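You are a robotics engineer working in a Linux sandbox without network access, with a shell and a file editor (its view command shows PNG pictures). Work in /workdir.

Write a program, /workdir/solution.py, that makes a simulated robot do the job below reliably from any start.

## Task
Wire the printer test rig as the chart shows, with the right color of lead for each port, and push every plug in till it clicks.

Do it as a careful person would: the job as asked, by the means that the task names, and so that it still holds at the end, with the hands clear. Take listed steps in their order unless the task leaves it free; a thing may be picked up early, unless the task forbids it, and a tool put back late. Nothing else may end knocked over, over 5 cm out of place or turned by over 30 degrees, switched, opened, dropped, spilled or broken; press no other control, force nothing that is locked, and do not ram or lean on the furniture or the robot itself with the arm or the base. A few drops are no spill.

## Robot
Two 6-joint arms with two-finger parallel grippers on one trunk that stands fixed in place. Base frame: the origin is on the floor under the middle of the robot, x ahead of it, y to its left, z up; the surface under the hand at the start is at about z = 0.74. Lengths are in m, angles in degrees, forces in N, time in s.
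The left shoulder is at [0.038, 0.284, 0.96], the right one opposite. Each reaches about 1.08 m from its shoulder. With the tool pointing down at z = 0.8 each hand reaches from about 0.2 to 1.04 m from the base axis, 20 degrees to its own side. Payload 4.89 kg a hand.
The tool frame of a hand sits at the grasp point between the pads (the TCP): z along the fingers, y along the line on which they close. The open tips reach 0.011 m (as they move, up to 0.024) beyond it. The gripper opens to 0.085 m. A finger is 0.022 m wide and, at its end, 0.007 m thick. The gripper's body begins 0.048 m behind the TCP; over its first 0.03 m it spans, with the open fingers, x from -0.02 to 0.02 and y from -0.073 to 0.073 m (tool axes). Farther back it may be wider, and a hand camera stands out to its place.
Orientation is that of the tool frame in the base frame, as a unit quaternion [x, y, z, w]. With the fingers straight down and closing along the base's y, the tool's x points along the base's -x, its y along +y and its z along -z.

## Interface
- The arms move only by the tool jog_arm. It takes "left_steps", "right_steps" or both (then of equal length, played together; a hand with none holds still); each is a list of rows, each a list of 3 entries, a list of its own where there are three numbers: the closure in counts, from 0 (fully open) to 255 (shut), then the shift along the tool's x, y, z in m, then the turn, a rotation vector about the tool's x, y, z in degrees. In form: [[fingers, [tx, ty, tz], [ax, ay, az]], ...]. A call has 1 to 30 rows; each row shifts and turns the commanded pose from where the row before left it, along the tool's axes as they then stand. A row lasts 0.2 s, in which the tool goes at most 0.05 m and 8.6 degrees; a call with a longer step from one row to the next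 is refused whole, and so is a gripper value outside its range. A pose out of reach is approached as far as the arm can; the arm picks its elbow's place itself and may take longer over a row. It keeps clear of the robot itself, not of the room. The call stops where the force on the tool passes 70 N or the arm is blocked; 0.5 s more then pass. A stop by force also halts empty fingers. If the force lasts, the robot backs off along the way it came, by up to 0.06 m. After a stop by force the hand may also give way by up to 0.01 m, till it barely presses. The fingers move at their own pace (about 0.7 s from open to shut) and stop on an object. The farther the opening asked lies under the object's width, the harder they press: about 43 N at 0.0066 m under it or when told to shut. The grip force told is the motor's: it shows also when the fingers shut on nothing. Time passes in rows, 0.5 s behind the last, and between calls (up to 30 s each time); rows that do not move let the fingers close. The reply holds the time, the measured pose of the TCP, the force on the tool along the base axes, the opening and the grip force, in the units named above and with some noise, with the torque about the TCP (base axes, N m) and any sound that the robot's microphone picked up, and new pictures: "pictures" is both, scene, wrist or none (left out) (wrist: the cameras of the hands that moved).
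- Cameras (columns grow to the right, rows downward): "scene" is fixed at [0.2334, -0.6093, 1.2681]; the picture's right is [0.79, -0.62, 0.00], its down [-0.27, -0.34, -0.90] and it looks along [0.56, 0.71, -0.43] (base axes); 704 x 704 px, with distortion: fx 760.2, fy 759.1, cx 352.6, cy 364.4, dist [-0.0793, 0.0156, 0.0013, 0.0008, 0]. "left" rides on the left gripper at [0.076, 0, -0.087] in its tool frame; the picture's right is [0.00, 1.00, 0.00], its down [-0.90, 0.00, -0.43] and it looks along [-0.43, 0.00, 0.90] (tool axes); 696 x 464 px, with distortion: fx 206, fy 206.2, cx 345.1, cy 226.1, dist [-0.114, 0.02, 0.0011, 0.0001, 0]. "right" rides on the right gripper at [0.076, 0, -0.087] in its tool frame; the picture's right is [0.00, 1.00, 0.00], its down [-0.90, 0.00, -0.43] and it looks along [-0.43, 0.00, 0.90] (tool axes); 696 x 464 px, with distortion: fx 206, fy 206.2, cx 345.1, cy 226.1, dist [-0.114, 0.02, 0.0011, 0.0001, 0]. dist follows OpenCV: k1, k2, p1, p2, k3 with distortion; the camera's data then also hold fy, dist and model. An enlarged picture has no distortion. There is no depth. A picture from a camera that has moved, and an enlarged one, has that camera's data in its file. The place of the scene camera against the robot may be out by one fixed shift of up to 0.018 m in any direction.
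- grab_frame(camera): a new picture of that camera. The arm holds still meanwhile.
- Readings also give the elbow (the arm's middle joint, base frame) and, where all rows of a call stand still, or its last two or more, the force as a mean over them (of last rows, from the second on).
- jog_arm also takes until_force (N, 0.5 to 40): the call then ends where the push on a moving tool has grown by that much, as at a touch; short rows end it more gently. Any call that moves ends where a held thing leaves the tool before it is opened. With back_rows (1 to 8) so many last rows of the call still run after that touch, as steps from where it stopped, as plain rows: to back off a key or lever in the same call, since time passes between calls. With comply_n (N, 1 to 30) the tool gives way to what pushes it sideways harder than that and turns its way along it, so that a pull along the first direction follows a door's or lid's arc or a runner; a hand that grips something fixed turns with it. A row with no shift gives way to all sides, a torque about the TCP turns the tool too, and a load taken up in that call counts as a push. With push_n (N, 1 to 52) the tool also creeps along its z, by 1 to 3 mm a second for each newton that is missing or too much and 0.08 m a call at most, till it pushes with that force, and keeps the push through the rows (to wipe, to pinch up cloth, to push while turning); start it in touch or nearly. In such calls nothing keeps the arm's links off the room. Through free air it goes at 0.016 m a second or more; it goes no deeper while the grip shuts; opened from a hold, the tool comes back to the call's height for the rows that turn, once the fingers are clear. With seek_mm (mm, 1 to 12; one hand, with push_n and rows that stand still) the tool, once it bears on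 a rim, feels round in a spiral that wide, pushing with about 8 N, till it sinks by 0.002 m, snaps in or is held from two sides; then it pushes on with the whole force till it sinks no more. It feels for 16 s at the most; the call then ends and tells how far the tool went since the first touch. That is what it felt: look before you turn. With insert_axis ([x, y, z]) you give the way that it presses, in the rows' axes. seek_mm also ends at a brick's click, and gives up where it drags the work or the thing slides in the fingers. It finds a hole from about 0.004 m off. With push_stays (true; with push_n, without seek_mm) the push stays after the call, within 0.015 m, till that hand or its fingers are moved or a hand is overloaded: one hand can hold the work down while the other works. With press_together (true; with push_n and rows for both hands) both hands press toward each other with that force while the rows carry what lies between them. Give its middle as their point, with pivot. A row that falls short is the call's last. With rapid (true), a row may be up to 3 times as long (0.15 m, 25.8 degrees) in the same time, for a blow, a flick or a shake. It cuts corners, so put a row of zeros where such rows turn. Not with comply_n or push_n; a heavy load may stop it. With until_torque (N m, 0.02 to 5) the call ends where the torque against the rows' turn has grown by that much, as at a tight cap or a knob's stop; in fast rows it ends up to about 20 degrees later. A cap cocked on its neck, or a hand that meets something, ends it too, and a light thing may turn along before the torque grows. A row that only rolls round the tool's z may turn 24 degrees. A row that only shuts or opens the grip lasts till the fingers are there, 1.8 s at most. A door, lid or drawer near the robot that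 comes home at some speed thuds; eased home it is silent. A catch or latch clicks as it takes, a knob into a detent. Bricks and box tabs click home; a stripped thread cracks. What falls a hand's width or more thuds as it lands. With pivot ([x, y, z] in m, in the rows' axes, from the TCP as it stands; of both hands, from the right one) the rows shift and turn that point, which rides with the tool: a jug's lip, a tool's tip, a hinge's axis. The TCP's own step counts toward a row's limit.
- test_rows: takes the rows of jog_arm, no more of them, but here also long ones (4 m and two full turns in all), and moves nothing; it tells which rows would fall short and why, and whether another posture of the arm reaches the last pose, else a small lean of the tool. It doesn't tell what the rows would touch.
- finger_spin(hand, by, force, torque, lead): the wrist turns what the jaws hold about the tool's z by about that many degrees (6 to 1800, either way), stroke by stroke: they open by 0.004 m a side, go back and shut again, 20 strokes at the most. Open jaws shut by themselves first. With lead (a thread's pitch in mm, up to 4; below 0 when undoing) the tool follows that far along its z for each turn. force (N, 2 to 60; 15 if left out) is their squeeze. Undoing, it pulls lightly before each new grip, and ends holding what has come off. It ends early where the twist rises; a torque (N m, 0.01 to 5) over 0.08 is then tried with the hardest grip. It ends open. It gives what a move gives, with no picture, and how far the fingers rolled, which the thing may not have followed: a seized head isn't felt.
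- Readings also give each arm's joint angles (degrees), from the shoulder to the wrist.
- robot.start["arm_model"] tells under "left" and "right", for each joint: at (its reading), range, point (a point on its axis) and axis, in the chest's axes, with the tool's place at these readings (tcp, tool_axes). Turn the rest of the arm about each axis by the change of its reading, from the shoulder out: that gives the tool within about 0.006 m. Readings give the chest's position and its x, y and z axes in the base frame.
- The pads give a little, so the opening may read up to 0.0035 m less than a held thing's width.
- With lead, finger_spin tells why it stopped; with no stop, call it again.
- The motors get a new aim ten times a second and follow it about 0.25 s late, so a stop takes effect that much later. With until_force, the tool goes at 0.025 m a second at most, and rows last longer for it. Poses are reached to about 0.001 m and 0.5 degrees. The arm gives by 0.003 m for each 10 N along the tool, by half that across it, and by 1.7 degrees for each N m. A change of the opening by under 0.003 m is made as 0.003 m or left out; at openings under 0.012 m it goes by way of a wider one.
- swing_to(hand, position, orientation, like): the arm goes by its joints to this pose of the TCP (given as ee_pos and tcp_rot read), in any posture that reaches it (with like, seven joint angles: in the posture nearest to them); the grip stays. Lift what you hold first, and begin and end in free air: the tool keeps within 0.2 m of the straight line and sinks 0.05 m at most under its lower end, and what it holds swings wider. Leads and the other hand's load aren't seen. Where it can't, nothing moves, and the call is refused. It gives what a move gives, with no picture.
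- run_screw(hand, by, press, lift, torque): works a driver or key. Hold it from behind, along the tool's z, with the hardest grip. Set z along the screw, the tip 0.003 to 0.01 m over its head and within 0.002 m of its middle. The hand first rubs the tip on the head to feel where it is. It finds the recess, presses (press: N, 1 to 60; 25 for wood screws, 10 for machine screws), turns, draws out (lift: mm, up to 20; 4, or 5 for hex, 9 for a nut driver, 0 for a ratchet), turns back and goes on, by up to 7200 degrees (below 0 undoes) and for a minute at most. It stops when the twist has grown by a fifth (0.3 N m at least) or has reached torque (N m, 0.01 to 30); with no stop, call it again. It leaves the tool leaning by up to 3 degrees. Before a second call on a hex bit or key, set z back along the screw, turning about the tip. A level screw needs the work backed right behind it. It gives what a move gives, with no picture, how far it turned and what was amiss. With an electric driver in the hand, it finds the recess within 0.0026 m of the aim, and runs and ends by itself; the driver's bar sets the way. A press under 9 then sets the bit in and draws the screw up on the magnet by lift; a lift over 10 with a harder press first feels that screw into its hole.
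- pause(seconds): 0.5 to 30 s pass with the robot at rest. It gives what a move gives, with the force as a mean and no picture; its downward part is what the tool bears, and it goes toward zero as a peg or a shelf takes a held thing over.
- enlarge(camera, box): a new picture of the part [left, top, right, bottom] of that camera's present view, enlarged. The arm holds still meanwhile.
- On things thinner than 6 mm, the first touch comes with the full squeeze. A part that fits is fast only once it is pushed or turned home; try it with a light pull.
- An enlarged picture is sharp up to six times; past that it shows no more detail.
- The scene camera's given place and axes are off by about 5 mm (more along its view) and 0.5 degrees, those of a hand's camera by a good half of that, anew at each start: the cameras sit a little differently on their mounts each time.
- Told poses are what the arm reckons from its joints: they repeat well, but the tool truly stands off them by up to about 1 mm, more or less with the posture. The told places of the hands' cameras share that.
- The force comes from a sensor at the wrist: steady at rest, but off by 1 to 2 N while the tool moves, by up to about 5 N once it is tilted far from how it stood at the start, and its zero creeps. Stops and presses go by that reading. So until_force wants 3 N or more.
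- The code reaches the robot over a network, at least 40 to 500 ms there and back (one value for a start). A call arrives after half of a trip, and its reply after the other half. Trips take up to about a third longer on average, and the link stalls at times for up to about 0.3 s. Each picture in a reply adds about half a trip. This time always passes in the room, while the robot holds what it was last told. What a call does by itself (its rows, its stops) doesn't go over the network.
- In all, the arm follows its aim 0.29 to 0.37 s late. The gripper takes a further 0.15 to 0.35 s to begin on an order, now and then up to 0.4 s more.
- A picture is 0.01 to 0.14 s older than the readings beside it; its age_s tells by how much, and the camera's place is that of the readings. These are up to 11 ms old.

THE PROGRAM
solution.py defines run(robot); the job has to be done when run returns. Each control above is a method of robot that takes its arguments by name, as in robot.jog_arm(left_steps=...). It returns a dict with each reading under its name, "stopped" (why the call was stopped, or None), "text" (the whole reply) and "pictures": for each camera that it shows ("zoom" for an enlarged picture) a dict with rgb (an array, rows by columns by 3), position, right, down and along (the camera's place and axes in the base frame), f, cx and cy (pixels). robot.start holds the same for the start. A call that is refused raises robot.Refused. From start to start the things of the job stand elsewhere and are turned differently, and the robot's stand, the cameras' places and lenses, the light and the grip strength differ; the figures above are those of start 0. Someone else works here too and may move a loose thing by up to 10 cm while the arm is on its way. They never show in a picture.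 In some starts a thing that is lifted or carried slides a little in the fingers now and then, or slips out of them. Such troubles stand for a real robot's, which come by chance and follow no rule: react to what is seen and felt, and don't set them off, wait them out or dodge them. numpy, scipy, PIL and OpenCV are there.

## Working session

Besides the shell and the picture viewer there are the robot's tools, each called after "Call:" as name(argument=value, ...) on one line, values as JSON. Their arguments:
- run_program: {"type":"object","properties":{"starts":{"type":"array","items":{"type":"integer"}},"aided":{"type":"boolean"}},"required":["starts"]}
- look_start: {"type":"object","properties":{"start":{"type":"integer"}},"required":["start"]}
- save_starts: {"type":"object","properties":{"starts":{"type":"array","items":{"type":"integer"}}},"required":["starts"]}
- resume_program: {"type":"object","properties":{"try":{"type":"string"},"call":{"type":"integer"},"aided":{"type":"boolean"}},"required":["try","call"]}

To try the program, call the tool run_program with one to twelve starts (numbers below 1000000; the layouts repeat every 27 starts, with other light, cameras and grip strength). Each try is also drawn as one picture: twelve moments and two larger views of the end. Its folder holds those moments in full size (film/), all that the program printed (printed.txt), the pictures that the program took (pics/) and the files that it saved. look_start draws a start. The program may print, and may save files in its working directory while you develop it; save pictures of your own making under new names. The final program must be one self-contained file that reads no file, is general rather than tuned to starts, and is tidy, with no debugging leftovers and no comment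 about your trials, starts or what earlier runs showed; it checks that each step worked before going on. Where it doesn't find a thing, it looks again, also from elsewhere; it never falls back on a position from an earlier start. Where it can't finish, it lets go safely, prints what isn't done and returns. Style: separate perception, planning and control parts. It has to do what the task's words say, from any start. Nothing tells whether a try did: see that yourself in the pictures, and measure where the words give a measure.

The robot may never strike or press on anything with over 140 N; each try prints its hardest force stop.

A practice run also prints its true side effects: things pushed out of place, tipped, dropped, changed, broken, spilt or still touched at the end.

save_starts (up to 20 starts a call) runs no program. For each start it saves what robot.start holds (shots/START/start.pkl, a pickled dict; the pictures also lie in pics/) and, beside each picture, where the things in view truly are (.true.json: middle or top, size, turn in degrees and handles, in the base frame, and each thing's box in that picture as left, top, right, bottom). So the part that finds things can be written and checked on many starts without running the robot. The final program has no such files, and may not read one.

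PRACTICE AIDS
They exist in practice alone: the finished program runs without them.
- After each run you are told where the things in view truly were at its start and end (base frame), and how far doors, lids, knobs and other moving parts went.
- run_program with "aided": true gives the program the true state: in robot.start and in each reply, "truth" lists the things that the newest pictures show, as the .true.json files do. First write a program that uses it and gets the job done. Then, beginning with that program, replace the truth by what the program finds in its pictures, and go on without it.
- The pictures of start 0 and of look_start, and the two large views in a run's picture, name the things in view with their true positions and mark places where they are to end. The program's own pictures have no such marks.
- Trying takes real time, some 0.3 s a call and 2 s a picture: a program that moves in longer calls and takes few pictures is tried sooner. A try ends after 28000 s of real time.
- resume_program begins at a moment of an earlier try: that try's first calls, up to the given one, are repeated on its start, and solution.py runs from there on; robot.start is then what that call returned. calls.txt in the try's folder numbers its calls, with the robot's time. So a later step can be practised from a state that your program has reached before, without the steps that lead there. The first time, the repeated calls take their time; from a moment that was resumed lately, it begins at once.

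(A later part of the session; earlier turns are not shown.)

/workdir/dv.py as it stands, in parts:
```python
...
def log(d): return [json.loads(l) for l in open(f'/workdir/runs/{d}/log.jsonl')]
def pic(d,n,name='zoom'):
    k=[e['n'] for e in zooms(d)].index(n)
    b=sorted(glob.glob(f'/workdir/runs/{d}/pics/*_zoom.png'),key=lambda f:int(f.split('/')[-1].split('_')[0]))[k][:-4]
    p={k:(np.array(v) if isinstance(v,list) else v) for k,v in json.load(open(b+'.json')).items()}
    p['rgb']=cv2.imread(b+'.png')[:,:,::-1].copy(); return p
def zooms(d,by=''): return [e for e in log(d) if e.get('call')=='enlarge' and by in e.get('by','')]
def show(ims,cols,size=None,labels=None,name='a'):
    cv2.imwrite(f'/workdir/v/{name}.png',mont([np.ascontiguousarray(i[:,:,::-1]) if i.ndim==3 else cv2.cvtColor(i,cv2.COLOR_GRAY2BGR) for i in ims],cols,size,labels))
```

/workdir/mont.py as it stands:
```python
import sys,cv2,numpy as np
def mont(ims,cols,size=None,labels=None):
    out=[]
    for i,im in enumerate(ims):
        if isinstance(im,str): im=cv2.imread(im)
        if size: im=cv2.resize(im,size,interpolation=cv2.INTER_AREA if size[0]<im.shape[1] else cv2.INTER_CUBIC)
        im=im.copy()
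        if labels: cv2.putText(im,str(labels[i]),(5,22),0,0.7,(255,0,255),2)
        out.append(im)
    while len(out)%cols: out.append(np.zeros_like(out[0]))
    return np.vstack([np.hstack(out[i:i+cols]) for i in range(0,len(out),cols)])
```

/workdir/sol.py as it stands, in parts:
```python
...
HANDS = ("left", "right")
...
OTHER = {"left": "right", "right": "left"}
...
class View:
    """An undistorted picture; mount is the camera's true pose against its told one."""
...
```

```bash
cd /workdir && cat src/p_job.py src/n_scout.py src/z_hang.py src/z_force.py src/z_dev.py
```

```text
# ----------------------------------------------------------------------------
# Control: the job
# ----------------------------------------------------------------------------

def insist(step, *arguments):
    """Tries a step up to three times."""
    for _ in range(3):
        try:
            return step(*arguments)
        except Trouble as trouble:
            print(f"A step went wrong: {trouble}.")


class Job:
    """Wires the leads one after another; a lead that goes wrong is laid out again and begun anew."""

    def __init__(self, arms):
        self.arms, self.scout = arms, Scout(arms)
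        self.chart = self.scout.look_up_chart(self.scout.measure_rig())
        self.rig, self.table = self.scout.rig, self.scout.survey()
        xs = [plug[0, 3] for plugs in self.table.plugs.values() for plug in plugs]
        self.hands = Hands(arms, self.scout, min(xs + [self.rig[0, 3] - 0.15]))
        self.plugger = Plugger(arms, self.hands, self.scout.rig_by_hand)
        self.setbacks = dict.fromkeys(self.chart, 0)

    def sockets(self, colour):
        return dict(zip(HANDS, sorted(self.chart[colour], key=lambda socket: -SOCKETS[socket, 1])))

    def unwired(self):
        return [colour for colour, sockets in self.chart.items() if not self.plugger.plugged.issuperset(sockets)]

    def lane(self, colour):
        return free_lane(self.table, colour, self.hands.nearest_x)

    def take_up(self, colour):
        """Takes a lead from the table by one plug, and notes where the other lies if that can be taken next."""
        hands, plugs = self.hands, self.table.plugs[colour]
        ways = ways_to_begin(self.table, colour, hands.reach)
        hand, plug = ways[self.setbacks[colour] % len(ways)]
        if laid_out(plugs):
            hands.places = by_hand(plugs)
            hands.take(hand, colour, plug, tail_of(hands.places[OTHER[hand]]))
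        else:
            hands.places = {}
            hands.stand_by(OTHER[hand], 0.5)
            hands.take(hand, colour, plug, place(plug, -0.2 * X))

    def take_other_end(self, colour, rolled):
        """Takes the loose plug where it was last known to lie, or else lays it down anew first."""
        hands, hand = self.hands, next(iter(self.hands.holding))
        plug = hands.places.pop(OTHER[hand], None)
        if plug is None or not hands.is_low(hand):
            lane = self.lane(colour)
            if hand in hands.misfits:
                hands.put_back(hand, lane)
                hands.take(hand, colour, lane[hand], tail_of(lane[OTHER[hand]]))
            hands.pay_out(hand, lane, rolled)
            plug = lane[OTHER[hand]]
        hands.take(OTHER[hand], colour, plug)

    def gather(self, colour):
        """Gets both plugs of a lead properly in hand, from whatever the hands hold now."""
        hands = self.hands
        if not hands.holding:
            self.take_up(colour)
        for tries in range(4):
            if len(hands.holding) == 2 and hands.badly_held():
                hand = hands.badly_held()[0]
                flat = hands.grips(hand)
                hands.put_back(hand, self.lane(colour))
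                if not flat:
                    del hands.places[hand]
            if len(hands.holding) == 1:
                self.take_other_end(colour, rolled=tries == 2)
            if not hands.badly_held():
                return
        raise Trouble("a plug keeps lying on its side")

    def wire(self, colour):
        """Takes a loose lead by both plugs and puts them in, the left one first."""
        sockets = self.sockets(colour)
        left_y, right_y = (SOCKETS[sockets[hand], 1] for hand in HANDS)
        self.gather(colour)
        self.hands.carry({hand: carrying_pose(self.rig, hand, (left_y + right_y) / 2) for hand in HANDS},
                         ready_poses(self.rig, left_y))
        self.plugger.insert("left", sockets["left"])
        self.hands.carry({"left": waiting_pose(self.rig, left_y, 0.15, 0.18)},
                         {"left": waiting_pose(self.rig, max(left_y, right_y + 0.3), 0.2, 0.26)}, speed=0.2)
        self.plugger.insert("right", sockets["right"])
        self.arms.move({"right": waiting_pose(self.rig, right_y, 0.15, 0.18)})

    def back_out(self, colour):
        """Gets the hands clear of rig and table, and takes a half-wired lead out of the rig again."""
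        hands, plugger = self.hands, self.plugger
        hands.note_losses()
        for hand in HANDS:
            hands.back_away(hand)
        for hand, socket in self.sockets(colour).items():
            if socket in plugger.entered:
                if hand not in hands.holding:
                    hands.carry(ready_poses(self.rig, SOCKETS[socket, 1], hand))
                plugger.unplug(hand, socket)
                hands.back_away(hand)

    def put_down(self, colour):
        self.hands.note_losses()
        for hand in list(self.hands.holding):
            self.hands.put_back(hand, self.lane(colour))

    def attempt(self, colour):
        """Wires a lead, trying again as long as a hand has hold of it; ends with empty hands."""
        for _ in range(4):
            try:
                return self.wire(colour)
            except Trouble as trouble:
                print(f"With the {colour} lead, {trouble}.")
            if colour not in self.unwired():
                return
            self.setbacks[colour] += 1
            insist(self.back_out, colour)
            if not self.hands.holding:
                return
        insist(self.put_down, colour)
        insist(self.hands.let_go)

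    def choose_lead(self):
        """The lead to go on with, after as many looks at the table as it takes; None if none is seen."""
        for stance in (None, (0.14, 0.07), (0.09, -0.07)):
            if stance:
                insist(self.look_round, *stance)
            seen = [colour for colour in self.unwired() if self.table.plugs[colour]]
            if seen:
                return next_lead(self.table, seen, self.hands.reach, self.setbacks)
        return None

    def look_round(self, *stance):
        self.table = self.scout.survey(*stance)

    def check_plugs(self):
        """Looks at all sockets, and feels for those plugs that seem or were heard to have come loose."""
        doubtful = self.scout.empty_sockets()
        if self.arms.heard("pop"):
            doubtful = set(self.plugger.plugged)
        for colour in self.chart:
            for hand, socket in self.sockets(colour).items():
                if socket in doubtful:
                    self.hands.carry(ready_poses(self.rig, SOCKETS[socket, 1], hand))
                    self.plugger.press_again(hand, socket)
                    self.hands.back_away(hand)

    def review(self):
        """Checks the finished wiring, and takes up again any lead that has come loose."""
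        while not self.unwired() and self.worth_going_on():
            insist(self.check_plugs)
            if not self.unwired():
                return
            for colour in self.unwired():
                print(f"The {colour} lead has come loose.")
                self.setbacks[colour] += 1
                insist(self.back_out, colour)
                if self.hands.holding:
                    self.attempt(colour)

    def worth_going_on(self):
        return sum(self.setbacks.values()) < MOST_SETBACKS

    def work(self):
        while self.unwired() and self.worth_going_on() and (colour := self.choose_lead()):
            self.attempt(colour)
            self.review()
            if self.unwired():
                insist(self.look_round)
        for hand in HANDS:
            insist(self.hands.stand_by, hand)


def run(robot):
    try:
        job = Job(Arms(robot))
    except Trouble as trouble:
        print(f"Not done: no lead is wired, as {trouble}.")
        return
    job.work()
    left_over = job.unwired()
    print(f"Not done: these leads are not wired: {', '.join(left_over)}." if left_over else "All leads are wired.")

# ----------------------------------------------------------------------------
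# Control: looking round
# ----------------------------------------------------------------------------

class Scout:
    """Carries the cameras to where they see the rig, the chart and the leads."""

    def __init__(self, arms):
        self.arms, self.eyes = arms, Eyes(arms)
        self.rig, self.rig_by_hand = None, {}

    def go_and_rest(self, goals):
        self.arms.move(goals)
        self.arms.rest()

    def locate_rig(self):
        for x, y in ((0.76, 0.2), (0.66, 0.3), (0.84, 0.15)):
            self.go_and_rest({hand: frame(tool_axes(), (x, y * SIDE[hand], 1.02)) for hand in HANDS})
            views = {hand: self.eyes.look(hand, corners((x - 0.14, x + 0.22), y * SIDE[hand] + np.array([-0.25, 0.25]),
                                                        [TABLE_HEIGHT])) for hand in HANDS}
            rig = find_rig(views.values())
            if rig is not None:
                return rig, views
        raise Trouble("the rig was not found")

    def view_sockets(self, rig, yaw, tilt):
        """A view by each hand of its half of the rig."""
        middle = {"left": 0.115, "right": -0.165}
        self.go_and_rest({hand: self.eyes.pose_to_see(hand, place(rig, (-0.01, y, 0.055)),
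                                                      rig[:3, :3] @ tool_axes(yaw, tilt), 0.21)
                          for hand, y in middle.items()})
        return {hand: self.eyes.look(hand, place(rig, corners((-0.06, 0.015), (y - 0.135, y + 0.135), (0.012, 0.066))))
                for hand, y in middle.items()}

    def measure_rig(self):
        """Measures rig and camera mounts from several sides, and returns the rig's printed labels."""
        rig, first = self.locate_rig()
        views = [first]
        for stances in (((35, 15), (0, 35), (-35, 15), (0, 10)), ((20, 25), (-20, 25), (0, 15))):
            views += [self.view_sockets(rig, yaw, tilt) for yaw, tilt in stances]
            fits = {hand: calibrate([pair[hand] for pair in views], rig) for hand in HANDS}
            if all(fits.values()):
                break
        else:
            raise Trouble("the sockets could not be measured")
        for hand, (mount, pose) in fits.items():
            self.eyes.mount[hand], self.rig_by_hand[hand] = mount, pose
        self.rig = frame(fits["left"][1][:3, :3], np.mean([pose[:3, 3] for _, pose in fits.values()], 0))
        hands = ["left" if y >= 0 else "right" for y in SOCKETS[:, 1]]
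        return [read_label(views[-1][hand], self.rig_by_hand[hand], socket) for socket, hand in enumerate(hands)]

    def look_up_chart(self, labels):
        for back, aside in ((0.1, 0.0), (0.1, 0.12), (0.1, -0.12), (0.2, 0.0)):
            self.go_and_rest({hand: self.rig @ frame(tool_axes(0, 60), (-back, aside + 0.14 * SIDE[hand], 0.30))
                              for hand in HANDS})
            span = [[x, aside + y, z] for x, z in ((0.05, 0.0), (0.2, 0.27)) for y in (-0.3, 0.3)]
            for hand in HANDS:
                wide = self.eyes.look(hand, place(self.rig, span))
                boxes = name_boxes(wide)
                chart = boxes and (read_chart(self.eyes.look(hand, chart_extent(wide, boxes)), labels)
                                   or read_chart(wide, labels))
                if chart:
                    return chart
        raise Trouble("the chart could not be read")

    def survey(self, back=0.11, aside=0.0):
        """A map of the table in front of the rig."""
        middle = aside - 0.02
        self.go_and_rest({hand: self.rig @ frame(tool_axes(), (-back, middle + 0.2 * SIDE[hand], 0.28))
                          for hand in HANDS})
        xs = (-back - 0.2, -back + 0.08)
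        views = [self.eyes.look(hand, place(self.rig, corners(xs, middle + SIDE[hand] * np.array(ys), [0])))
                 for hand in HANDS for ys in ((-0.03, 0.27), (0.24, 0.52))]
        return TableMap(views, Grid(shifted(self.rig, 0.006 * Z), xs, (middle - 0.52, middle + 0.52), 0.001), self.rig)

    def look_down(self, hand, spot):
        """A map of the surroundings of a plug's pose, from straight above."""
        yaw = yaw_over(spot)
        camera = np.array([*place(spot, -X * 0.015)[:2], self.rig[2, 3] + 0.228])
        camera[0] = min(camera[0], self.rig[0, 3] - 0.12)
        self.arms.closure[hand] = AJAR
        self.arms.travel(hand, frame(tool_axes(yaw), camera - tool_axes(yaw) @ self.eyes.seat[hand][:3, 3]))
        self.arms.rest()
        grid = Grid(frame(turn(Z, yaw), camera - 0.22 * Z), (-0.1, 0.11), (-0.13, 0.13), 0.0006)
        return TableMap([self.eyes.look(hand, grid.outline())], grid, self.rig)

    def look_closely(self, hand, colour, expected):
        """Finds a plug at or near where it is expected: a map of its surroundings, and its pose."""
        spots = [expected @ frame(origin=X * ahead) for ahead in (0, -0.1, 0.09)]
        for _ in range(4):
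            spot = spots.pop(0)
            table = self.look_down(hand, spot)
            plug = min(table.plugs[colour], key=lambda plug: distance(plug, spot), default=None)
            if plug is not None and distance(plug, spot) < 0.045:
                return table, plug
            spots = spots if plug is None else [plug, *spots]
            if not spots:
                break
        raise Trouble(f"the {colour} plug is not where it was")

    def empty_sockets(self):
        """The sockets that are seen to be empty, from above and clear of the cords."""
        empty = set()
        for aside in (0.04, -0.04):
            middle = {hand: 0.15 * SIDE[hand] - 0.03 + aside for hand in HANDS}
            self.go_and_rest({hand: self.rig @ frame(tool_axes(), (-0.06, y, 0.28)) for hand, y in middle.items()})
            for hand, y in middle.items():
                rig = self.rig_by_hand[hand]
                view = self.eyes.look(hand, place(rig, corners((-0.04, 0.02), (y - 0.15, y + 0.15), (0.04, 0.07))))
                empty |= {socket for _, socket, _ in sight_sockets(view, rig, 0.003)}
        return empty

def _exp(robot):
    job=Job(Arms(robot)); arms,hands,rig=job.arms,job.hands,job.rig
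    hand='left' if rig[0,3]<0.87 else 'right'; free=OTHER[hand]; sd=SIDE[hand]
    colour='white' if job.table.uncovered('white') else job.choose_lead()
    pl=by_hand(job.table.plugs[colour]); note(fn='exp',hand=hand,colour=colour)
    hands.take(hand,colour,pl[hand],tail_of(pl[free]))
    hands.stand_by(free)
    spot=np.array([rig[0,3]-0.14,0.06*sd,rig[2,3]])
    def A(h): return frame(tool_axes(-150*sd,-60),spot+h*Z)
    arms.feel(hand,shifted(arms.aim[hand],0.1*Z),force=12)
    hands.carry({hand:A(0.3)},speed=0.08)
    arms.feel(hand,A(0.58),force=12)
    note(fn='mark',what='up')
    for _ in range(14): arms.rest(0.5)
    P=place(A(0.58)@inverse(GRASP),-0.05*X)-0.43*Z
    for yaw in (30,-15,-55,85):
        arms.closure[free]=OPEN
        arms.travel(free,job.scout.eyes.pose_to_see(free,P,tool_axes(yaw*sd,35),0.2)); arms.rest(1.0)
        box=P+corners((-0.05,0.05),(-0.05,0.05),(-0.05,0.05))
        note(fn='mark',what='view',yaw=yaw)
        job.scout.eyes.look(free,box)
        hands.carry({hand:A(0.67)},speed=0.08); arms.rest(0.5)
        job.scout.eyes.look(free,box)
        hands.carry({hand:A(0.58)},speed=0.08)
        for _ in range(4): arms.rest(0.5)
    for _ in range(10): arms.rest(0.5)
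_run=_exp

# forced drops, for trying the recovery
def _drop(s,hand):
    note(fn='DROP',hand=hand); s.arms.grip(hand,AJAR); s.arms.rest(1.0); s.arms.grip(hand,SHUT); s.check_grips()
_order=[]
def _due(stage,hand=None):
    plan=_PLAN[len(_order)-1] if 0<len(_order)<=len(_PLAN) and _order[-1]==_now[0] else None
    if plan and plan[0][1]==stage and hand in (None,plan[0][0]): return plan.pop(0)[0]
_now=[None]
_lift=Hands.lift
def _lift2(s,hand,plug,tool):
    _lift(s,hand,plug,tool)
    if _due('lift',hand): _drop(s,hand)
Hands.lift=_lift2
_gather=Job.gather
def _gather2(s,colour):
    _now[0]=colour
    if colour not in _order: _order.append(colour)
    _gather(s,colour)
    h=_due('carry')
    if h:
        ys=[SOCKETS[k,1] for k in s.chart[colour]]
        s.hands.carry({hand: carrying_pose(s.rig, hand, sum(ys) / 2) for hand in HANDS}); _drop(s.hands,h)
Job.gather=_gather2
_fh=Plugger.find_hole
def _fh2(s,hand,socket,home):
    if _due('rig',hand): _drop(s.hands,hand)
    return _fh(s,hand,socket,home)
Plugger.find_hole=_fh2
_work=Job.choose_lead
def _cl(s):
    if len(_order)>=len(_PLAN) and not set(_order)&set(s.unwired()): return None
    return _work(s)
Job.choose_lead=_cl
MOST_SETBACKS=7
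_PLAN=[[('right','carry'),('left','carry')],[('left','lift'),('right','lift')]]

import json as _json, sys as _sys, time as _time, traceback as _tb
_log=open('log.jsonl','w')
def _enc(o):
    return np.round(o,5).tolist() if isinstance(o,np.ndarray) else (float(o) if isinstance(o,(np.floating,np.integer,np.bool_)) else str(o))
def note(**k): _log.write(_json.dumps(k,default=_enc)+'\n'); _log.flush()
class _Rec:
    def __init__(s,r):
        s._r=r; s.start=r.start; s.Refused=r.Refused; s.n=0; s.t=_time.process_time()
        note(n=0,truth=r.start.get('truth'))
    def __getattr__(s,name):
        f=getattr(s._r,name)
        def g(**k):
            st=[]; fr=_sys._getframe(1)
            while fr and fr.f_code.co_name!='run':
                if not fr.f_code.co_name.startswith(('<','_')): st.append(fr.f_code.co_name)
                fr=fr.f_back
            cpu=_time.process_time()-s.t; s.n+=1
            try: rep=f(**k)
            except s.Refused as e:
                note(n=s.n,call=name,refused=str(e)); raise
            s.t=_time.process_time()
            note(n=s.n,call=name,by='<'.join(st),cpu=round(cpu,2),args={a:(len(v) if a.endswith('steps') else v) for a,v in k.items()},
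                 **{a:v for a,v in rep.items() if a not in ('pictures','text','chest position','chest axes')},
                 text=[l for l in rep['text'].split('\n') if not l.startswith(('left','right','chest','time'))][:6])
            return rep
        return g
def _trace(*names):
    for nm in names:
        def w(f,nm):
            def g(*a,**k):
                r=f(*a,**k); note(fn=nm,out=r); return r
            return g
        if nm in globals(): globals()[nm]=w(globals()[nm],nm)
_run=run
def run(robot): _run(_Rec(robot))
_trace('next_lead','read_chart','calibrate')
def _tm(cls,*names):
    for nm in names:
        def w(f,nm):
            def g(s,*a,**k):
                note(enter=nm,a=[x for x in a if isinstance(x,(str,int,float,np.ndarray))])
                try: r=f(s,*a,**k)
                except Trouble as e:
                    note(leave=nm,trouble=str(e)); raise
                note(leave=nm,out=getattr(r,'plug',r if not isinstance(r,TableMap) else r.plugs)); return r
            g.__name__=nm
            return g
        if hasattr(cls,nm): setattr(cls,nm,w(getattr(cls,nm),nm))
_tm(Scout,'survey')
_tm(Hands,'close_on','shift_plug','take','put_back','pay_out')
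_tm(Plugger,'push_home','rub_in','insert','unplug','press_again','take_seated')
_tm(Job,'wire','back_out','check_plugs')
_tm(Scout,'empty_sockets')
_lc=Scout.look_closely
def _lc2(s,h,c,e):
    t,p=_lc(s,h,c,e); note(fn='close',hand=h,colour=c,out=p); return t,p
Scout.look_closely=_lc2
_home=Plugger.home
def _home2(s,h,k):
    r=_home(s,h,k); note(fn='home',hand=h,socket=k,out=r,bias=s.bias[h]); return r
Plugger.home=_home2
_ri=Plugger.rub_in
def _ri2(s,h,rim):
    if s.arms.reading['stopped']: s.hands.scout.eyes.look(h, place(s.arms.pose(h) @ inverse(GRASP), corners((-0.03, 0.02), (-0.02, 0.02), [0])))
    return _ri(s,h,rim)
Plugger.rub_in=_ri2
```

```bash
cd /workdir && cat src/e_table.py src/c_rig.py && cat dv.py build.py ed.py && ls runs | tail -20
```

```text
# ----------------------------------------------------------------------------
# Perception: the leads on the table
# ----------------------------------------------------------------------------

def colour_maps(image, table, step):
    """For each colour, how well each cell fits it; table marks cells that are mostly bare table."""
    image = cv2.GaussianBlur(image.astype(np.float32), (0, 0), 0.0005 / step)
    level = np.median(image[table], 0)
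    balanced = image / level
    maps = tints(balanced)
    maps["dark"] = ramp(balanced.max(2), 0.45, 0.3)
    light = balanced.min(2)
    covered = cv2.dilate((sum(maps.values()) > 0.3).astype(np.uint8), disc(0.012 / step)) > 0
    coarse = cv2.resize(np.where(covered | ~table, 1, light), None, fx=step / 0.003, fy=step / 0.003,
                        interpolation=cv2.INTER_AREA)
    ground = cv2.medianBlur(np.clip(coarse * 128, 64, 255).astype(np.uint8), 25).astype(np.float32) / 128
    ground = cv2.resize(cv2.GaussianBlur(ground, (0, 0), 3), light.shape[::-1])
    headroom = np.clip(250 / level.max() / ground - 1, 0.15, 0.36)
    maps["white"] = ramp((light / ground - 1) / headroom, 0.35, 0.7)
    return maps


class PlugPattern:
    """Weights that tell a plug lying on the table from whatever else has its colour."""

    def __init__(self, step):
        self.xs, self.ys = (-0.046, 0.018), (-0.014, 0.014)
        grid = Grid(np.eye(4), self.xs, self.ys, step)
        x, y, _ = np.moveaxis(grid.points(np.moveaxis(np.indices(grid.shape), 0, -1)), -1, 0)

        def patch(back, front, inner, outer):
            weights = (ramp(x, back - step, back + step) * ramp(x, front + step, front - step)
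                       * ramp(abs(y), inner - step, inner + step) * ramp(abs(y), outer + step, outer - step))
            return (weights / weights.sum()).astype(np.float32)

        half = PLUG_WIDTH / 2
        self.body = patch(-PLUG_LENGTH, 0, -1, half)
        self.around = (2 * patch(-PLUG_LENGTH, 0.008, half + 0.001, half + 0.005)
                       + patch(-PLUG_LENGTH - 0.012, -PLUG_LENGTH - 0.001, 0.0045, 0.011)
                       + patch(TONGUE_LENGTH + 0.002, 0.017, -1, half)) / 4
        self.cord = patch(-0.044, -PLUG_LENGTH - 0.002, -1, 0.0015)
        self.tongue = patch(0.001, TONGUE_LENGTH, -1, TONGUE_WIDTH / 2)

    def weights(self, colour):
        """The weights for the colour's own map and for the white one."""
        own = 0.6 * self.body - 0.7 * self.around + 0.2 * self.cord
        return own if colour == "white" else own - 0.15 * self.tongue, 0.2 * self.tongue


class TableMap:
    """The table from above as colour maps, each cell taken from the nearest view."""

    def __init__(self, views, grid, rig):
        self.grid, self.rig, self.pattern = grid, rig, PlugPattern(grid.step)
        points = grid.points(np.moveaxis(np.indices(grid.shape), 0, -1))
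        self.board = np.zeros(grid.shape, np.uint8)
        grid.fill(self.board, place(rig, corners(RIG_BLOCKS[0][:2], RIG_BLOCKS[0][2:4], [0])), 1)
        self.maps = {name: np.zeros(grid.shape, np.float32) for name in (*COLOURS, "dark")}
        nearest = np.full(grid.shape, np.inf)
        for view in views:
            image, seen = view.rectify(grid)
            table = seen & (self.board == 0)
            if np.count_nonzero(table) > 1000:
                away = np.linalg.norm(points - view.pose[:3, 3], axis=2)
                chosen = seen & (away < nearest)
                nearest[chosen] = away[chosen]
                for name, values in colour_maps(image, table, grid.step).items():
                    self.maps[name][chosen] = values[chosen]
        self.seen = np.isfinite(nearest)
        self.plugs = {colour: self.find_plugs(colour) for colour in COLOURS}

    def sample(self, image, points):
        cells = self.grid.cells(points).astype(np.float32)
        return cv2.remap(image, cells[..., 1], cells[..., 0], cv2.INTER_LINEAR)

    def match(self, colour, middle, yaw, reach):
        """The best score and pose of a plug that points at this yaw, its middle near a point."""
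        axes, pattern = turn(Z, yaw), self.pattern
        pose = frame(axes, middle + axes[:, 0] * PLUG_LENGTH / 2)
        patch = Grid(pose, *(np.add(span, (-reach, reach)) for span in (pattern.xs, pattern.ys)), self.grid.step)
        origin, row, column = self.grid.cells(patch.points([[0, 0], [1, 0], [0, 1]]))[:, ::-1]
        warp = np.stack([column - origin, row - origin, origin], 1)
        scores = sum(cv2.matchTemplate(cv2.warpAffine(self.maps[name], warp, patch.shape[::-1],
                                                      flags=cv2.INTER_LINEAR | cv2.WARP_INVERSE_MAP),
                                       weights, cv2.TM_CCORR)
                     for name, weights in zip((colour, "white"), pattern.weights(colour)))
        score, cell = peak(scores)
        return score, frame(axes, place(pose, [*(cell * patch.step - reach), 0]))

    def find_plugs(self, colour):
        """The poses of up to two plugs of a colour that lie on the table, the clearer one first."""
        step, found = self.grid.step, []
        solid = cv2.blur(self.maps[colour] * (self.board == 0), (int(0.011 / step),) * 2) > 0.75
        count, _, stats, middles = cv2.connectedComponentsWithStats(solid.astype(np.uint8))
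        for index in range(1, count):
            if 1e-5 < stats[index, cv2.CC_STAT_AREA] * step ** 2 < 8e-4:
                middle = self.grid.points(middles[index, ::-1])
                _, pose = max((self.match(colour, middle, yaw, 0.008) for yaw in range(0, 360, 15)),
                              key=lambda fit: fit[0])
                middle = place(pose, -X * PLUG_LENGTH / 2)
                found.append(max((self.match(colour, middle, heading(pose) + yaw, 0.003)
                                  for yaw in np.arange(-12, 12.1, 1.5)), key=lambda fit: fit[0]))
        found = sorted((fit for fit in found if fit[0] > 0.6), key=lambda fit: -fit[0])[:2]
        return [frame(pose[:3, :3], [*pose[:2, 3], self.rig[2, 3] + PLUG_THICKNESS / 2]) for _, pose in found]

    def uncovered(self, colour):
        """True if the lead shows unbroken from plug to plug, so that no other lies across it."""
        parts = cv2.connectedComponents(cv2.dilate((self.maps[colour] > 0.5).astype(np.uint8),
                                                   np.ones((2, 2), np.uint8)))[1]
        cells = [self.grid.cells(place(plug, -X * PLUG_LENGTH / 2)).astype(int) for plug in self.plugs[colour]]
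        return len(cells) == 2 and parts[tuple(cells[0])] == parts[tuple(cells[1])]

    def cord_from(self, colour, plug, length):
        """Poses along the cord behind a plug, 5 mm apart, x pointing back towards the plug."""
        at, poses = shifted(plug, -plug[:3, 0] * PLUG_LENGTH), []
        bends = [frame(turn(Z, bend)) for bend in sorted(range(-30, 31, 3), key=abs)]
        ahead = corners(np.linspace(-0.012, -0.004, 5), (-0.0015, 0, 0.0015), [0])
        while len(poses) * 0.005 < length:
            fits = self.sample(self.maps[colour], np.array([place(at @ bend, ahead) for bend in bends])).mean(1)
            if fits.max() < 0.4:
                break
            at = at @ bends[int(fits.argmax())] @ frame(origin=-0.005 * X)
            poses.append(at)
        return poses

    def heights(self, colour, spared):
        """How high things stand over the table, leaving out one cord and some of its plugs."""
        grid, step = self.grid, self.grid.step
        body = corners((-PLUG_LENGTH, TONGUE_LENGTH), (-PLUG_WIDTH / 2, PLUG_WIDTH / 2), [0])
        bodies, own = np.zeros((2, *grid.shape), np.uint8)
        for other in (other for plugs in self.plugs.values() for other in plugs):
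            grid.fill(own if any(other is plug for plug in spared) else bodies, place(other, body), 1)
        near_plugs = cv2.dilate(bodies | own, disc(0.012 / step)) > 0
        free = cv2.dilate(self.board, disc(0.008 / step)) == 0
        heights = np.zeros(grid.shape, np.float32)
        for name, values in self.maps.items():
            mask = (values > 0.6) & free
            bulky = cv2.morphologyEx((mask & ~near_plugs).astype(np.uint8), cv2.MORPH_OPEN, disc(0.009 / step))
            heights = np.maximum(heights, 0.025 * bulky)
            if name in COLOURS and name != colour:
                thin = cv2.morphologyEx((mask & (own == 0)).astype(np.uint8), cv2.MORPH_OPEN, disc(0.002 / step))
                heights = np.maximum(heights, CORD_WIDTH * thin)
        heights = np.maximum(heights, PLUG_THICKNESS * bodies).astype(np.float32)
        return cv2.dilate(heights, disc(0.003 / step))


# ----------------------------------------------------------------------------
# Perception: the rig
# ----------------------------------------------------------------------------

def socket_scores(view, grid):
    """For each cell, how much it looks like the middle of an empty socket's top."""
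    half = (np.array(SOCKET_SIZE) / 2 / grid.step).astype(int) - 1
    along_x, along_y = (ramp(np.abs(np.arange(-n, n + 1)) * grid.step, hole / 2 + 0.0005, hole / 2 - 0.0005)
                        for n, hole in zip(half, SOCKET_HOLE))
    pattern = (1 - np.outer(along_x, along_y)).astype(np.float32)
    image, seen = view.rectify(grid)
    scores = cv2.matchTemplate(grey(image), pattern, cv2.TM_CCOEFF_NORMED)
    scores = np.pad(np.nan_to_num(scores), [(n, n) for n in half])
    return scores * cv2.erode(seen.astype(np.uint8), np.ones(pattern.shape, np.uint8))


def find_rig(views):
    """The rig's rough pose, by a vote of all that looks like a socket; None if it isn't in view."""
    pool, votes = 4, {}
    for height in set(SOCKETS[:, 2]):
        grid = Grid(frame(origin=Z * (TABLE_HEIGHT + height)), (0.5, 1.15), (-0.6, 0.6), 0.0008)
        scores = np.max([socket_scores(view, grid) for view in views], 0)
        scores = cv2.dilate(ramp(scores, 0.5, 0.8).astype(np.float32), disc(11))
        votes[height] = cv2.blur(scores, (7, 7))[::pool, ::pool]
    best = (0.0, None)
    for yaw in np.arange(-20, 20.1, 1.0):
        total = 0
        for (x, y, _), height in zip(SOCKETS @ turn(Z, yaw).T, SOCKETS[:, 2]):
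            shift = np.array([[1, 0, -y / grid.step / pool], [0, 1, -x / grid.step / pool]])
            total = total + cv2.warpAffine(votes[height], shift, votes[height].shape[::-1])
        score, cell = peak(total)
        if score > best[0]:
            best = (score, frame(turn(Z, yaw), [*grid.points(cell * pool)[:2], TABLE_HEIGHT]))
    return best[1] if best[0] > 6.0 else None


def sight_sockets(view, rig, reach):
    """The empty sockets that a view shows near where they should be, as (view, index, pixel)."""
    sights = []
    for index, socket in enumerate(SOCKETS):
        top = rig @ frame(origin=socket)
        if view.shows([top[:3, 3]]):
            span = [(-size / 2 - reach, size / 2 + reach) for size in SOCKET_SIZE]
            grid = Grid(top, *span, 0.00025)
            score, cell = peak(socket_scores(view, grid))
            if score > 0.75:
                sights.append((view, index, view.project(grid.points(cell))))
    return sights


def calibrate(views, rig):
    """Fits the camera's mount and the rig's pose to one hand's views: (mount, rig), or None."""
    def unpack(values):
        return nudge(values), rig @ frame(turn(Z, np.degrees(values[9])), values[6:9])

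    def misses(values):
        mount, pose = unpack(values)
        points = place(pose, SOCKETS)
        errors = [(view.project(points[index], mount) - pixel) / view.lens[0, 0]
                  * np.linalg.norm(points[index] - view.told[:3, 3]) / 0.0002 for view, index, pixel in sights]
        return np.concatenate(errors + [values[:3] / 0.003, values[3:6] / 0.006, values[8:9] / 0.002])

    values = np.zeros(10)
    for reach in (0.010, 0.003):
        sights = [sight for view in views for sight in sight_sockets(view, unpack(values)[1], reach)]
        if len(sights) < 12:
            return None
        fit = least_squares(misses, values, loss="soft_l1", x_scale=0.001)
        values = fit.x
        for view in views:
            view.mount = unpack(values)[0]
    return unpack(values) if np.median(np.abs(fit.fun)) < 2.5 else None

import json,cv2,numpy as np,glob
from mont import mont
np.set_printoptions(precision=4,suppress=True,linewidth=200)
import functools
@functools.lru_cache(64)
def log(d): return [json.loads(l) for l in open(f'/workdir/runs/{d}/log.jsonl')]
def pic(d,n,name='zoom'):
    k=[e['n'] for e in zooms(d)].index(n)
    b=sorted(glob.glob(f'/workdir/runs/{d}/pics/*_zoom.png'),key=lambda f:int(f.split('/')[-1].split('_')[0]))[k][:-4]
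    p={k:(np.array(v) if isinstance(v,list) else v) for k,v in json.load(open(b+'.json')).items()}
    p['rgb']=cv2.imread(b+'.png')[:,:,::-1].copy(); return p
def zooms(d,by=''): return [e for e in log(d) if e.get('call')=='enlarge' and by in e.get('by','')]
def show(ims,cols,size=None,labels=None,name='a'):
    cv2.imwrite(f'/workdir/v/{name}.png',mont([np.ascontiguousarray(i[:,:,::-1]) if i.ndim==3 else cv2.cvtColor(i,cv2.COLOR_GRAY2BGR) for i in ims],cols,size,labels))
import glob,sys
s=''.join(open(f).read() for f in sorted(glob.glob('/workdir/src/[a-y]_*.py'))).rstrip()+'\n'
open('/workdir/sol.py','w').write(s)
if len(sys.argv)>1:
    extra=''.join(open('/workdir/src/'+f).read() for f in sys.argv[1:] if f!='clean')
    open('/workdir/solution.py','w').write(s+extra)
def sub(f,a,b):
    s=open(f).read(); assert s.count(a)==1,(f,a[:50],s.count(a)); open(f,'w').write(s.replace(a,b))
def between(f,a,b,new):
    s=open(f).read(); i=s.index(a); j=s.index(b,i) if b else len(s); open(f,'w').write(s[:i]+new+s[j:])
013_start0
013_start2
013_start4
013_start9
014_start0
014_start2
014_start4
014_start9
015_start0
016_start2
017_start1
017_start3
017_start5
017_start6
018_start1
018_start3
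018_start5
018_start6
019_start1
019_start3
```

```bash
cd /workdir && cat ev.py tr.py ik.py | head -150; ls runs/019_*; ls runs/019_*/pics | tail -30; nproc; free -g
```

```text
from dv import *
import sys
def hd(p): p=np.array(p); return f"({p[0,3]:.3f},{p[1,3]:.3f},{np.degrees(np.arctan2(p[1,0],p[0,0])):.0f})"
def ev(d,a=0,b=1e9):
    n=0
    for e in log(d):
        n=e.get('n',n)
        if not a<=n<=b: continue
        if e.get('enter') in('wire','take_either','back_out'): print(f"\n#{n} {e['enter'].upper()} {e['a'][0]}",end=' ')
        if e.get('enter') in('shift_plug','pay_out','unplug','press_again','put_back','check_plugs'): print(f"{e['enter']}#{n}",end=' ')
        if e.get('fn')=='close': print(f"{e['hand'][0]}#{n}{hd(e['out'])}",end=' ')
        if e.get('call')=='jog_arm' and e['by'].startswith('call<play<grip<close_on') and 0.009<min(e['left_opening'],e['right_opening'])<0.0135: print('SIDE',end=' ')
        if e.get('fn')=='DROP': print('DROP',end=' ')
        if e.get('leave') in('close_on','rub_in','push_home'): print({'close_on':'c','rub_in':'r','push_home':'p'}[e['leave']]+('+' if e.get('out') in(True,1.0) else '-'),end=' ')
        if e.get('leave') in('wire','take_either','back_out') and 'trouble' in e: print('!!',e['trouble'][:70],end=' ')
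    print()
if __name__=='__main__':
    ev(sys.argv[1],*map(int,sys.argv[2:]))
from dv import *
import sys
def tr(d,a,b):
    L=log(d); home=None; n=0
    for e in L:
        n=e.get('n',n)
        if e.get('fn')=='home': home=np.array(e['out']); hand=e['hand']
        if a<=n<=b and e.get('call') in('jog_arm','pause') and home is not None:
            by=[x for x in e['by'].split('<') if x not in('call','play','g','move','press','carry')][:2]
            print(n,'<'.join(by)[:24].ljust(24),np.round((np.array(e[hand+'_ee_pos'])-home[:3,3])*1000,1),np.round(e[hand+'_wrist_force'],0),e[hand+'_opening'],e.get('heard') or '',(e.get('stopped') or '')[:30])
if __name__=='__main__':
    a=sys.argv[1:]
    for i in range(0,len(a),3): print('--',a[i]); tr(a[i],int(a[i+1]),int(a[i+2]))
from sol import *
import pickle
class IK:
    def __init__(s,k,hand):
        st=pickle.load(open(f'/workdir/shots/{k}/start.pkl','rb')); m=st['arm_model'][hand]
        s.at=np.array(m['at']); s.P=np.array(m['point'])+st['chest position']; s.A=np.array(m['axis']); s.range=np.array(m['range'])
        s.T0=frame(Rotation.from_quat(st[hand+'_tcp_rot']).as_matrix(),np.array(m['tcp'])+st['chest position']); s.q=s.at.copy(); s.reach=Reach(st,hand)
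    def fk(s,q,pts=False):
        T=np.eye(4); out=[]
        for p,a,d in zip(s.P,s.A,q-s.at):
            out.append(place(T,p)); R=turn(a/max(np.linalg.norm(a),1e-9),d); T=T@frame(R,p-R@p)
        return out if pts else T@s.T0
    def go(s,goal,n=15):
        a=s.fk(s.q); w=inverse(a)@goal; qs=[]
        for f in np.linspace(0,1,n+1)[1:]:
            g=a@frame(turn(turn_vector(w[:3,:3]),f),w[:3,3]*f)
            def r(x):
                q=np.insert(x,2,0); e=inverse(g)@s.fk(q); return np.r_[e[:3,3]*300,turn_vector(e[:3,:3])]
            x=least_squares(r,np.delete(s.q,2)); s.q=np.insert(x.x,2,0); qs.append(s.q)
        qs=np.array(qs); m=np.minimum(qs-s.range[:,0],s.range[:,1]-qs); m[:,2]=99
        return np.round(s.q),'margin',round(m.min()),'j',m.min(0).argmin()+1,'step',round(np.abs(np.diff(qs,axis=0)).max()),'err',round(x.cost,3)
if __name__=='__main__':
    np.set_printoptions(suppress=True,linewidth=200)
    ik=IK(0,'left'); print(ik.reach.upper,ik.reach.fore,ik.reach.hand,ik.reach.knuckle,ik.reach.offset)
    for x in (0.66,0.74):
      for yaw,tilt in ((-135,-45),(-135,-70),(-120,-70),(-90,-45),(-150,-60)):
        for y in (0.0,0.1):
            ik=IK(0,'left'); ik.go(frame(tool_axes(-90),(x,0.25,0.85)))
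            print(x,y,yaw,tilt,*ik.go(frame(tool_axes(yaw,tilt),(x,y,1.31))))
    for x in (0.66,0.74):
      for yaw,tilt in ((45,45),(45,75),(0,45),(-45,45),(90,45),(20,20)):
            ik=IK(0,'right'); print('B',x,yaw,tilt,*ik.go(frame(tool_axes(yaw,tilt),(x,0.05,0.9))))
runs/019_start1:
calls.txt
film
film.png
log.jsonl
pics
printed.txt
solution.py

runs/019_start3:
calls.txt
film
film.png
log.jsonl
pics
printed.txt
solution.py
027_zoom.json
027_zoom.png
031_zoom.json
031_zoom.png
032_zoom.json
032_zoom.png
033_zoom.json
033_zoom.png
034_zoom.json
034_zoom.png
038_zoom.json
038_zoom.png
050_zoom.json
050_zoom.png
084_zoom.json
084_zoom.png
087_zoom.json
087_zoom.png
097_zoom.json
097_zoom.png
100_zoom.json
100_zoom.png
110_zoom.json
110_zoom.png
113_zoom.json
113_zoom.png
123_zoom.json
123_zoom.png
126_zoom.json
126_zoom.png
2
               total        used        free      shared  buff/cache   available
Mem:               3           0           3           0           0           3
Swap:              0           0           0
```

```bash
cd /workdir && cat > hg.py <<'E'
from dv import *
from sol import *
def hang_sets(d):
    L=log(d); zs=zooms(d)[-8:]
    mounts={}
    cal=[e['out'] for e in L if e.get('fn')=='calibrate']
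    mounts=dict(zip(HANDS,[np.array(c[0]) for c in cal[-2:]]))
    hand=[e for e in L if e.get('fn')=='exp'][0]['hand']; free=OTHER[hand]
    out=[]
    for a,b in zip(zs[::2],zs[1::2]):
        prev=[e for e in L if e.get('n',1e9)<=a['n'] and e.get('truth')][-1]
        out.append((View(pic(d,a['n']),mounts[free]),View(pic(d,b['n']),mounts[free]),a,prev))
    return hand,out
if __name__=='__main__':
    ims=[]
    for d in ('019_start1','019_start3'):
        hand,o=hang_sets(d)
        for va,vb,a,prev in o:
            print(d,a['n'],va.rgb.shape,va.lens[0,0],prev['n'],[t for t in prev['truth'] if 'white' in json.dumps(t)][:3] if a['n']<90 else '')
            df=np.abs(cv2.GaussianBlur(va.rgb.astype(np.float32),(0,0),1.5)-cv2.GaussianBlur(vb.rgb.astype(np.float32),(0,0),1.5)).max(2)
            ims+=[va.rgb,np.clip(df*5,0,255).astype(np.uint8)]
    show(ims,4,(440,330))
E
python build.py && python hg.py
```

```text
019_start1 59 (460, 696, 3) 486.8 59 []
019_start1 70 (460, 696, 3) 523.5 70 []
019_start1 81 (460, 696, 3) 479.9 81 []
019_start1 92 (460, 696, 3) 561.6 92 
019_start3 69 (460, 696, 3) 485.5 69 []
019_start3 80 (460, 696, 3) 524.6 80 []
019_start3 91 (460, 696, 3) 479.5 91 
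019_start3 102 (460, 696, 3) 565.4 102 
```

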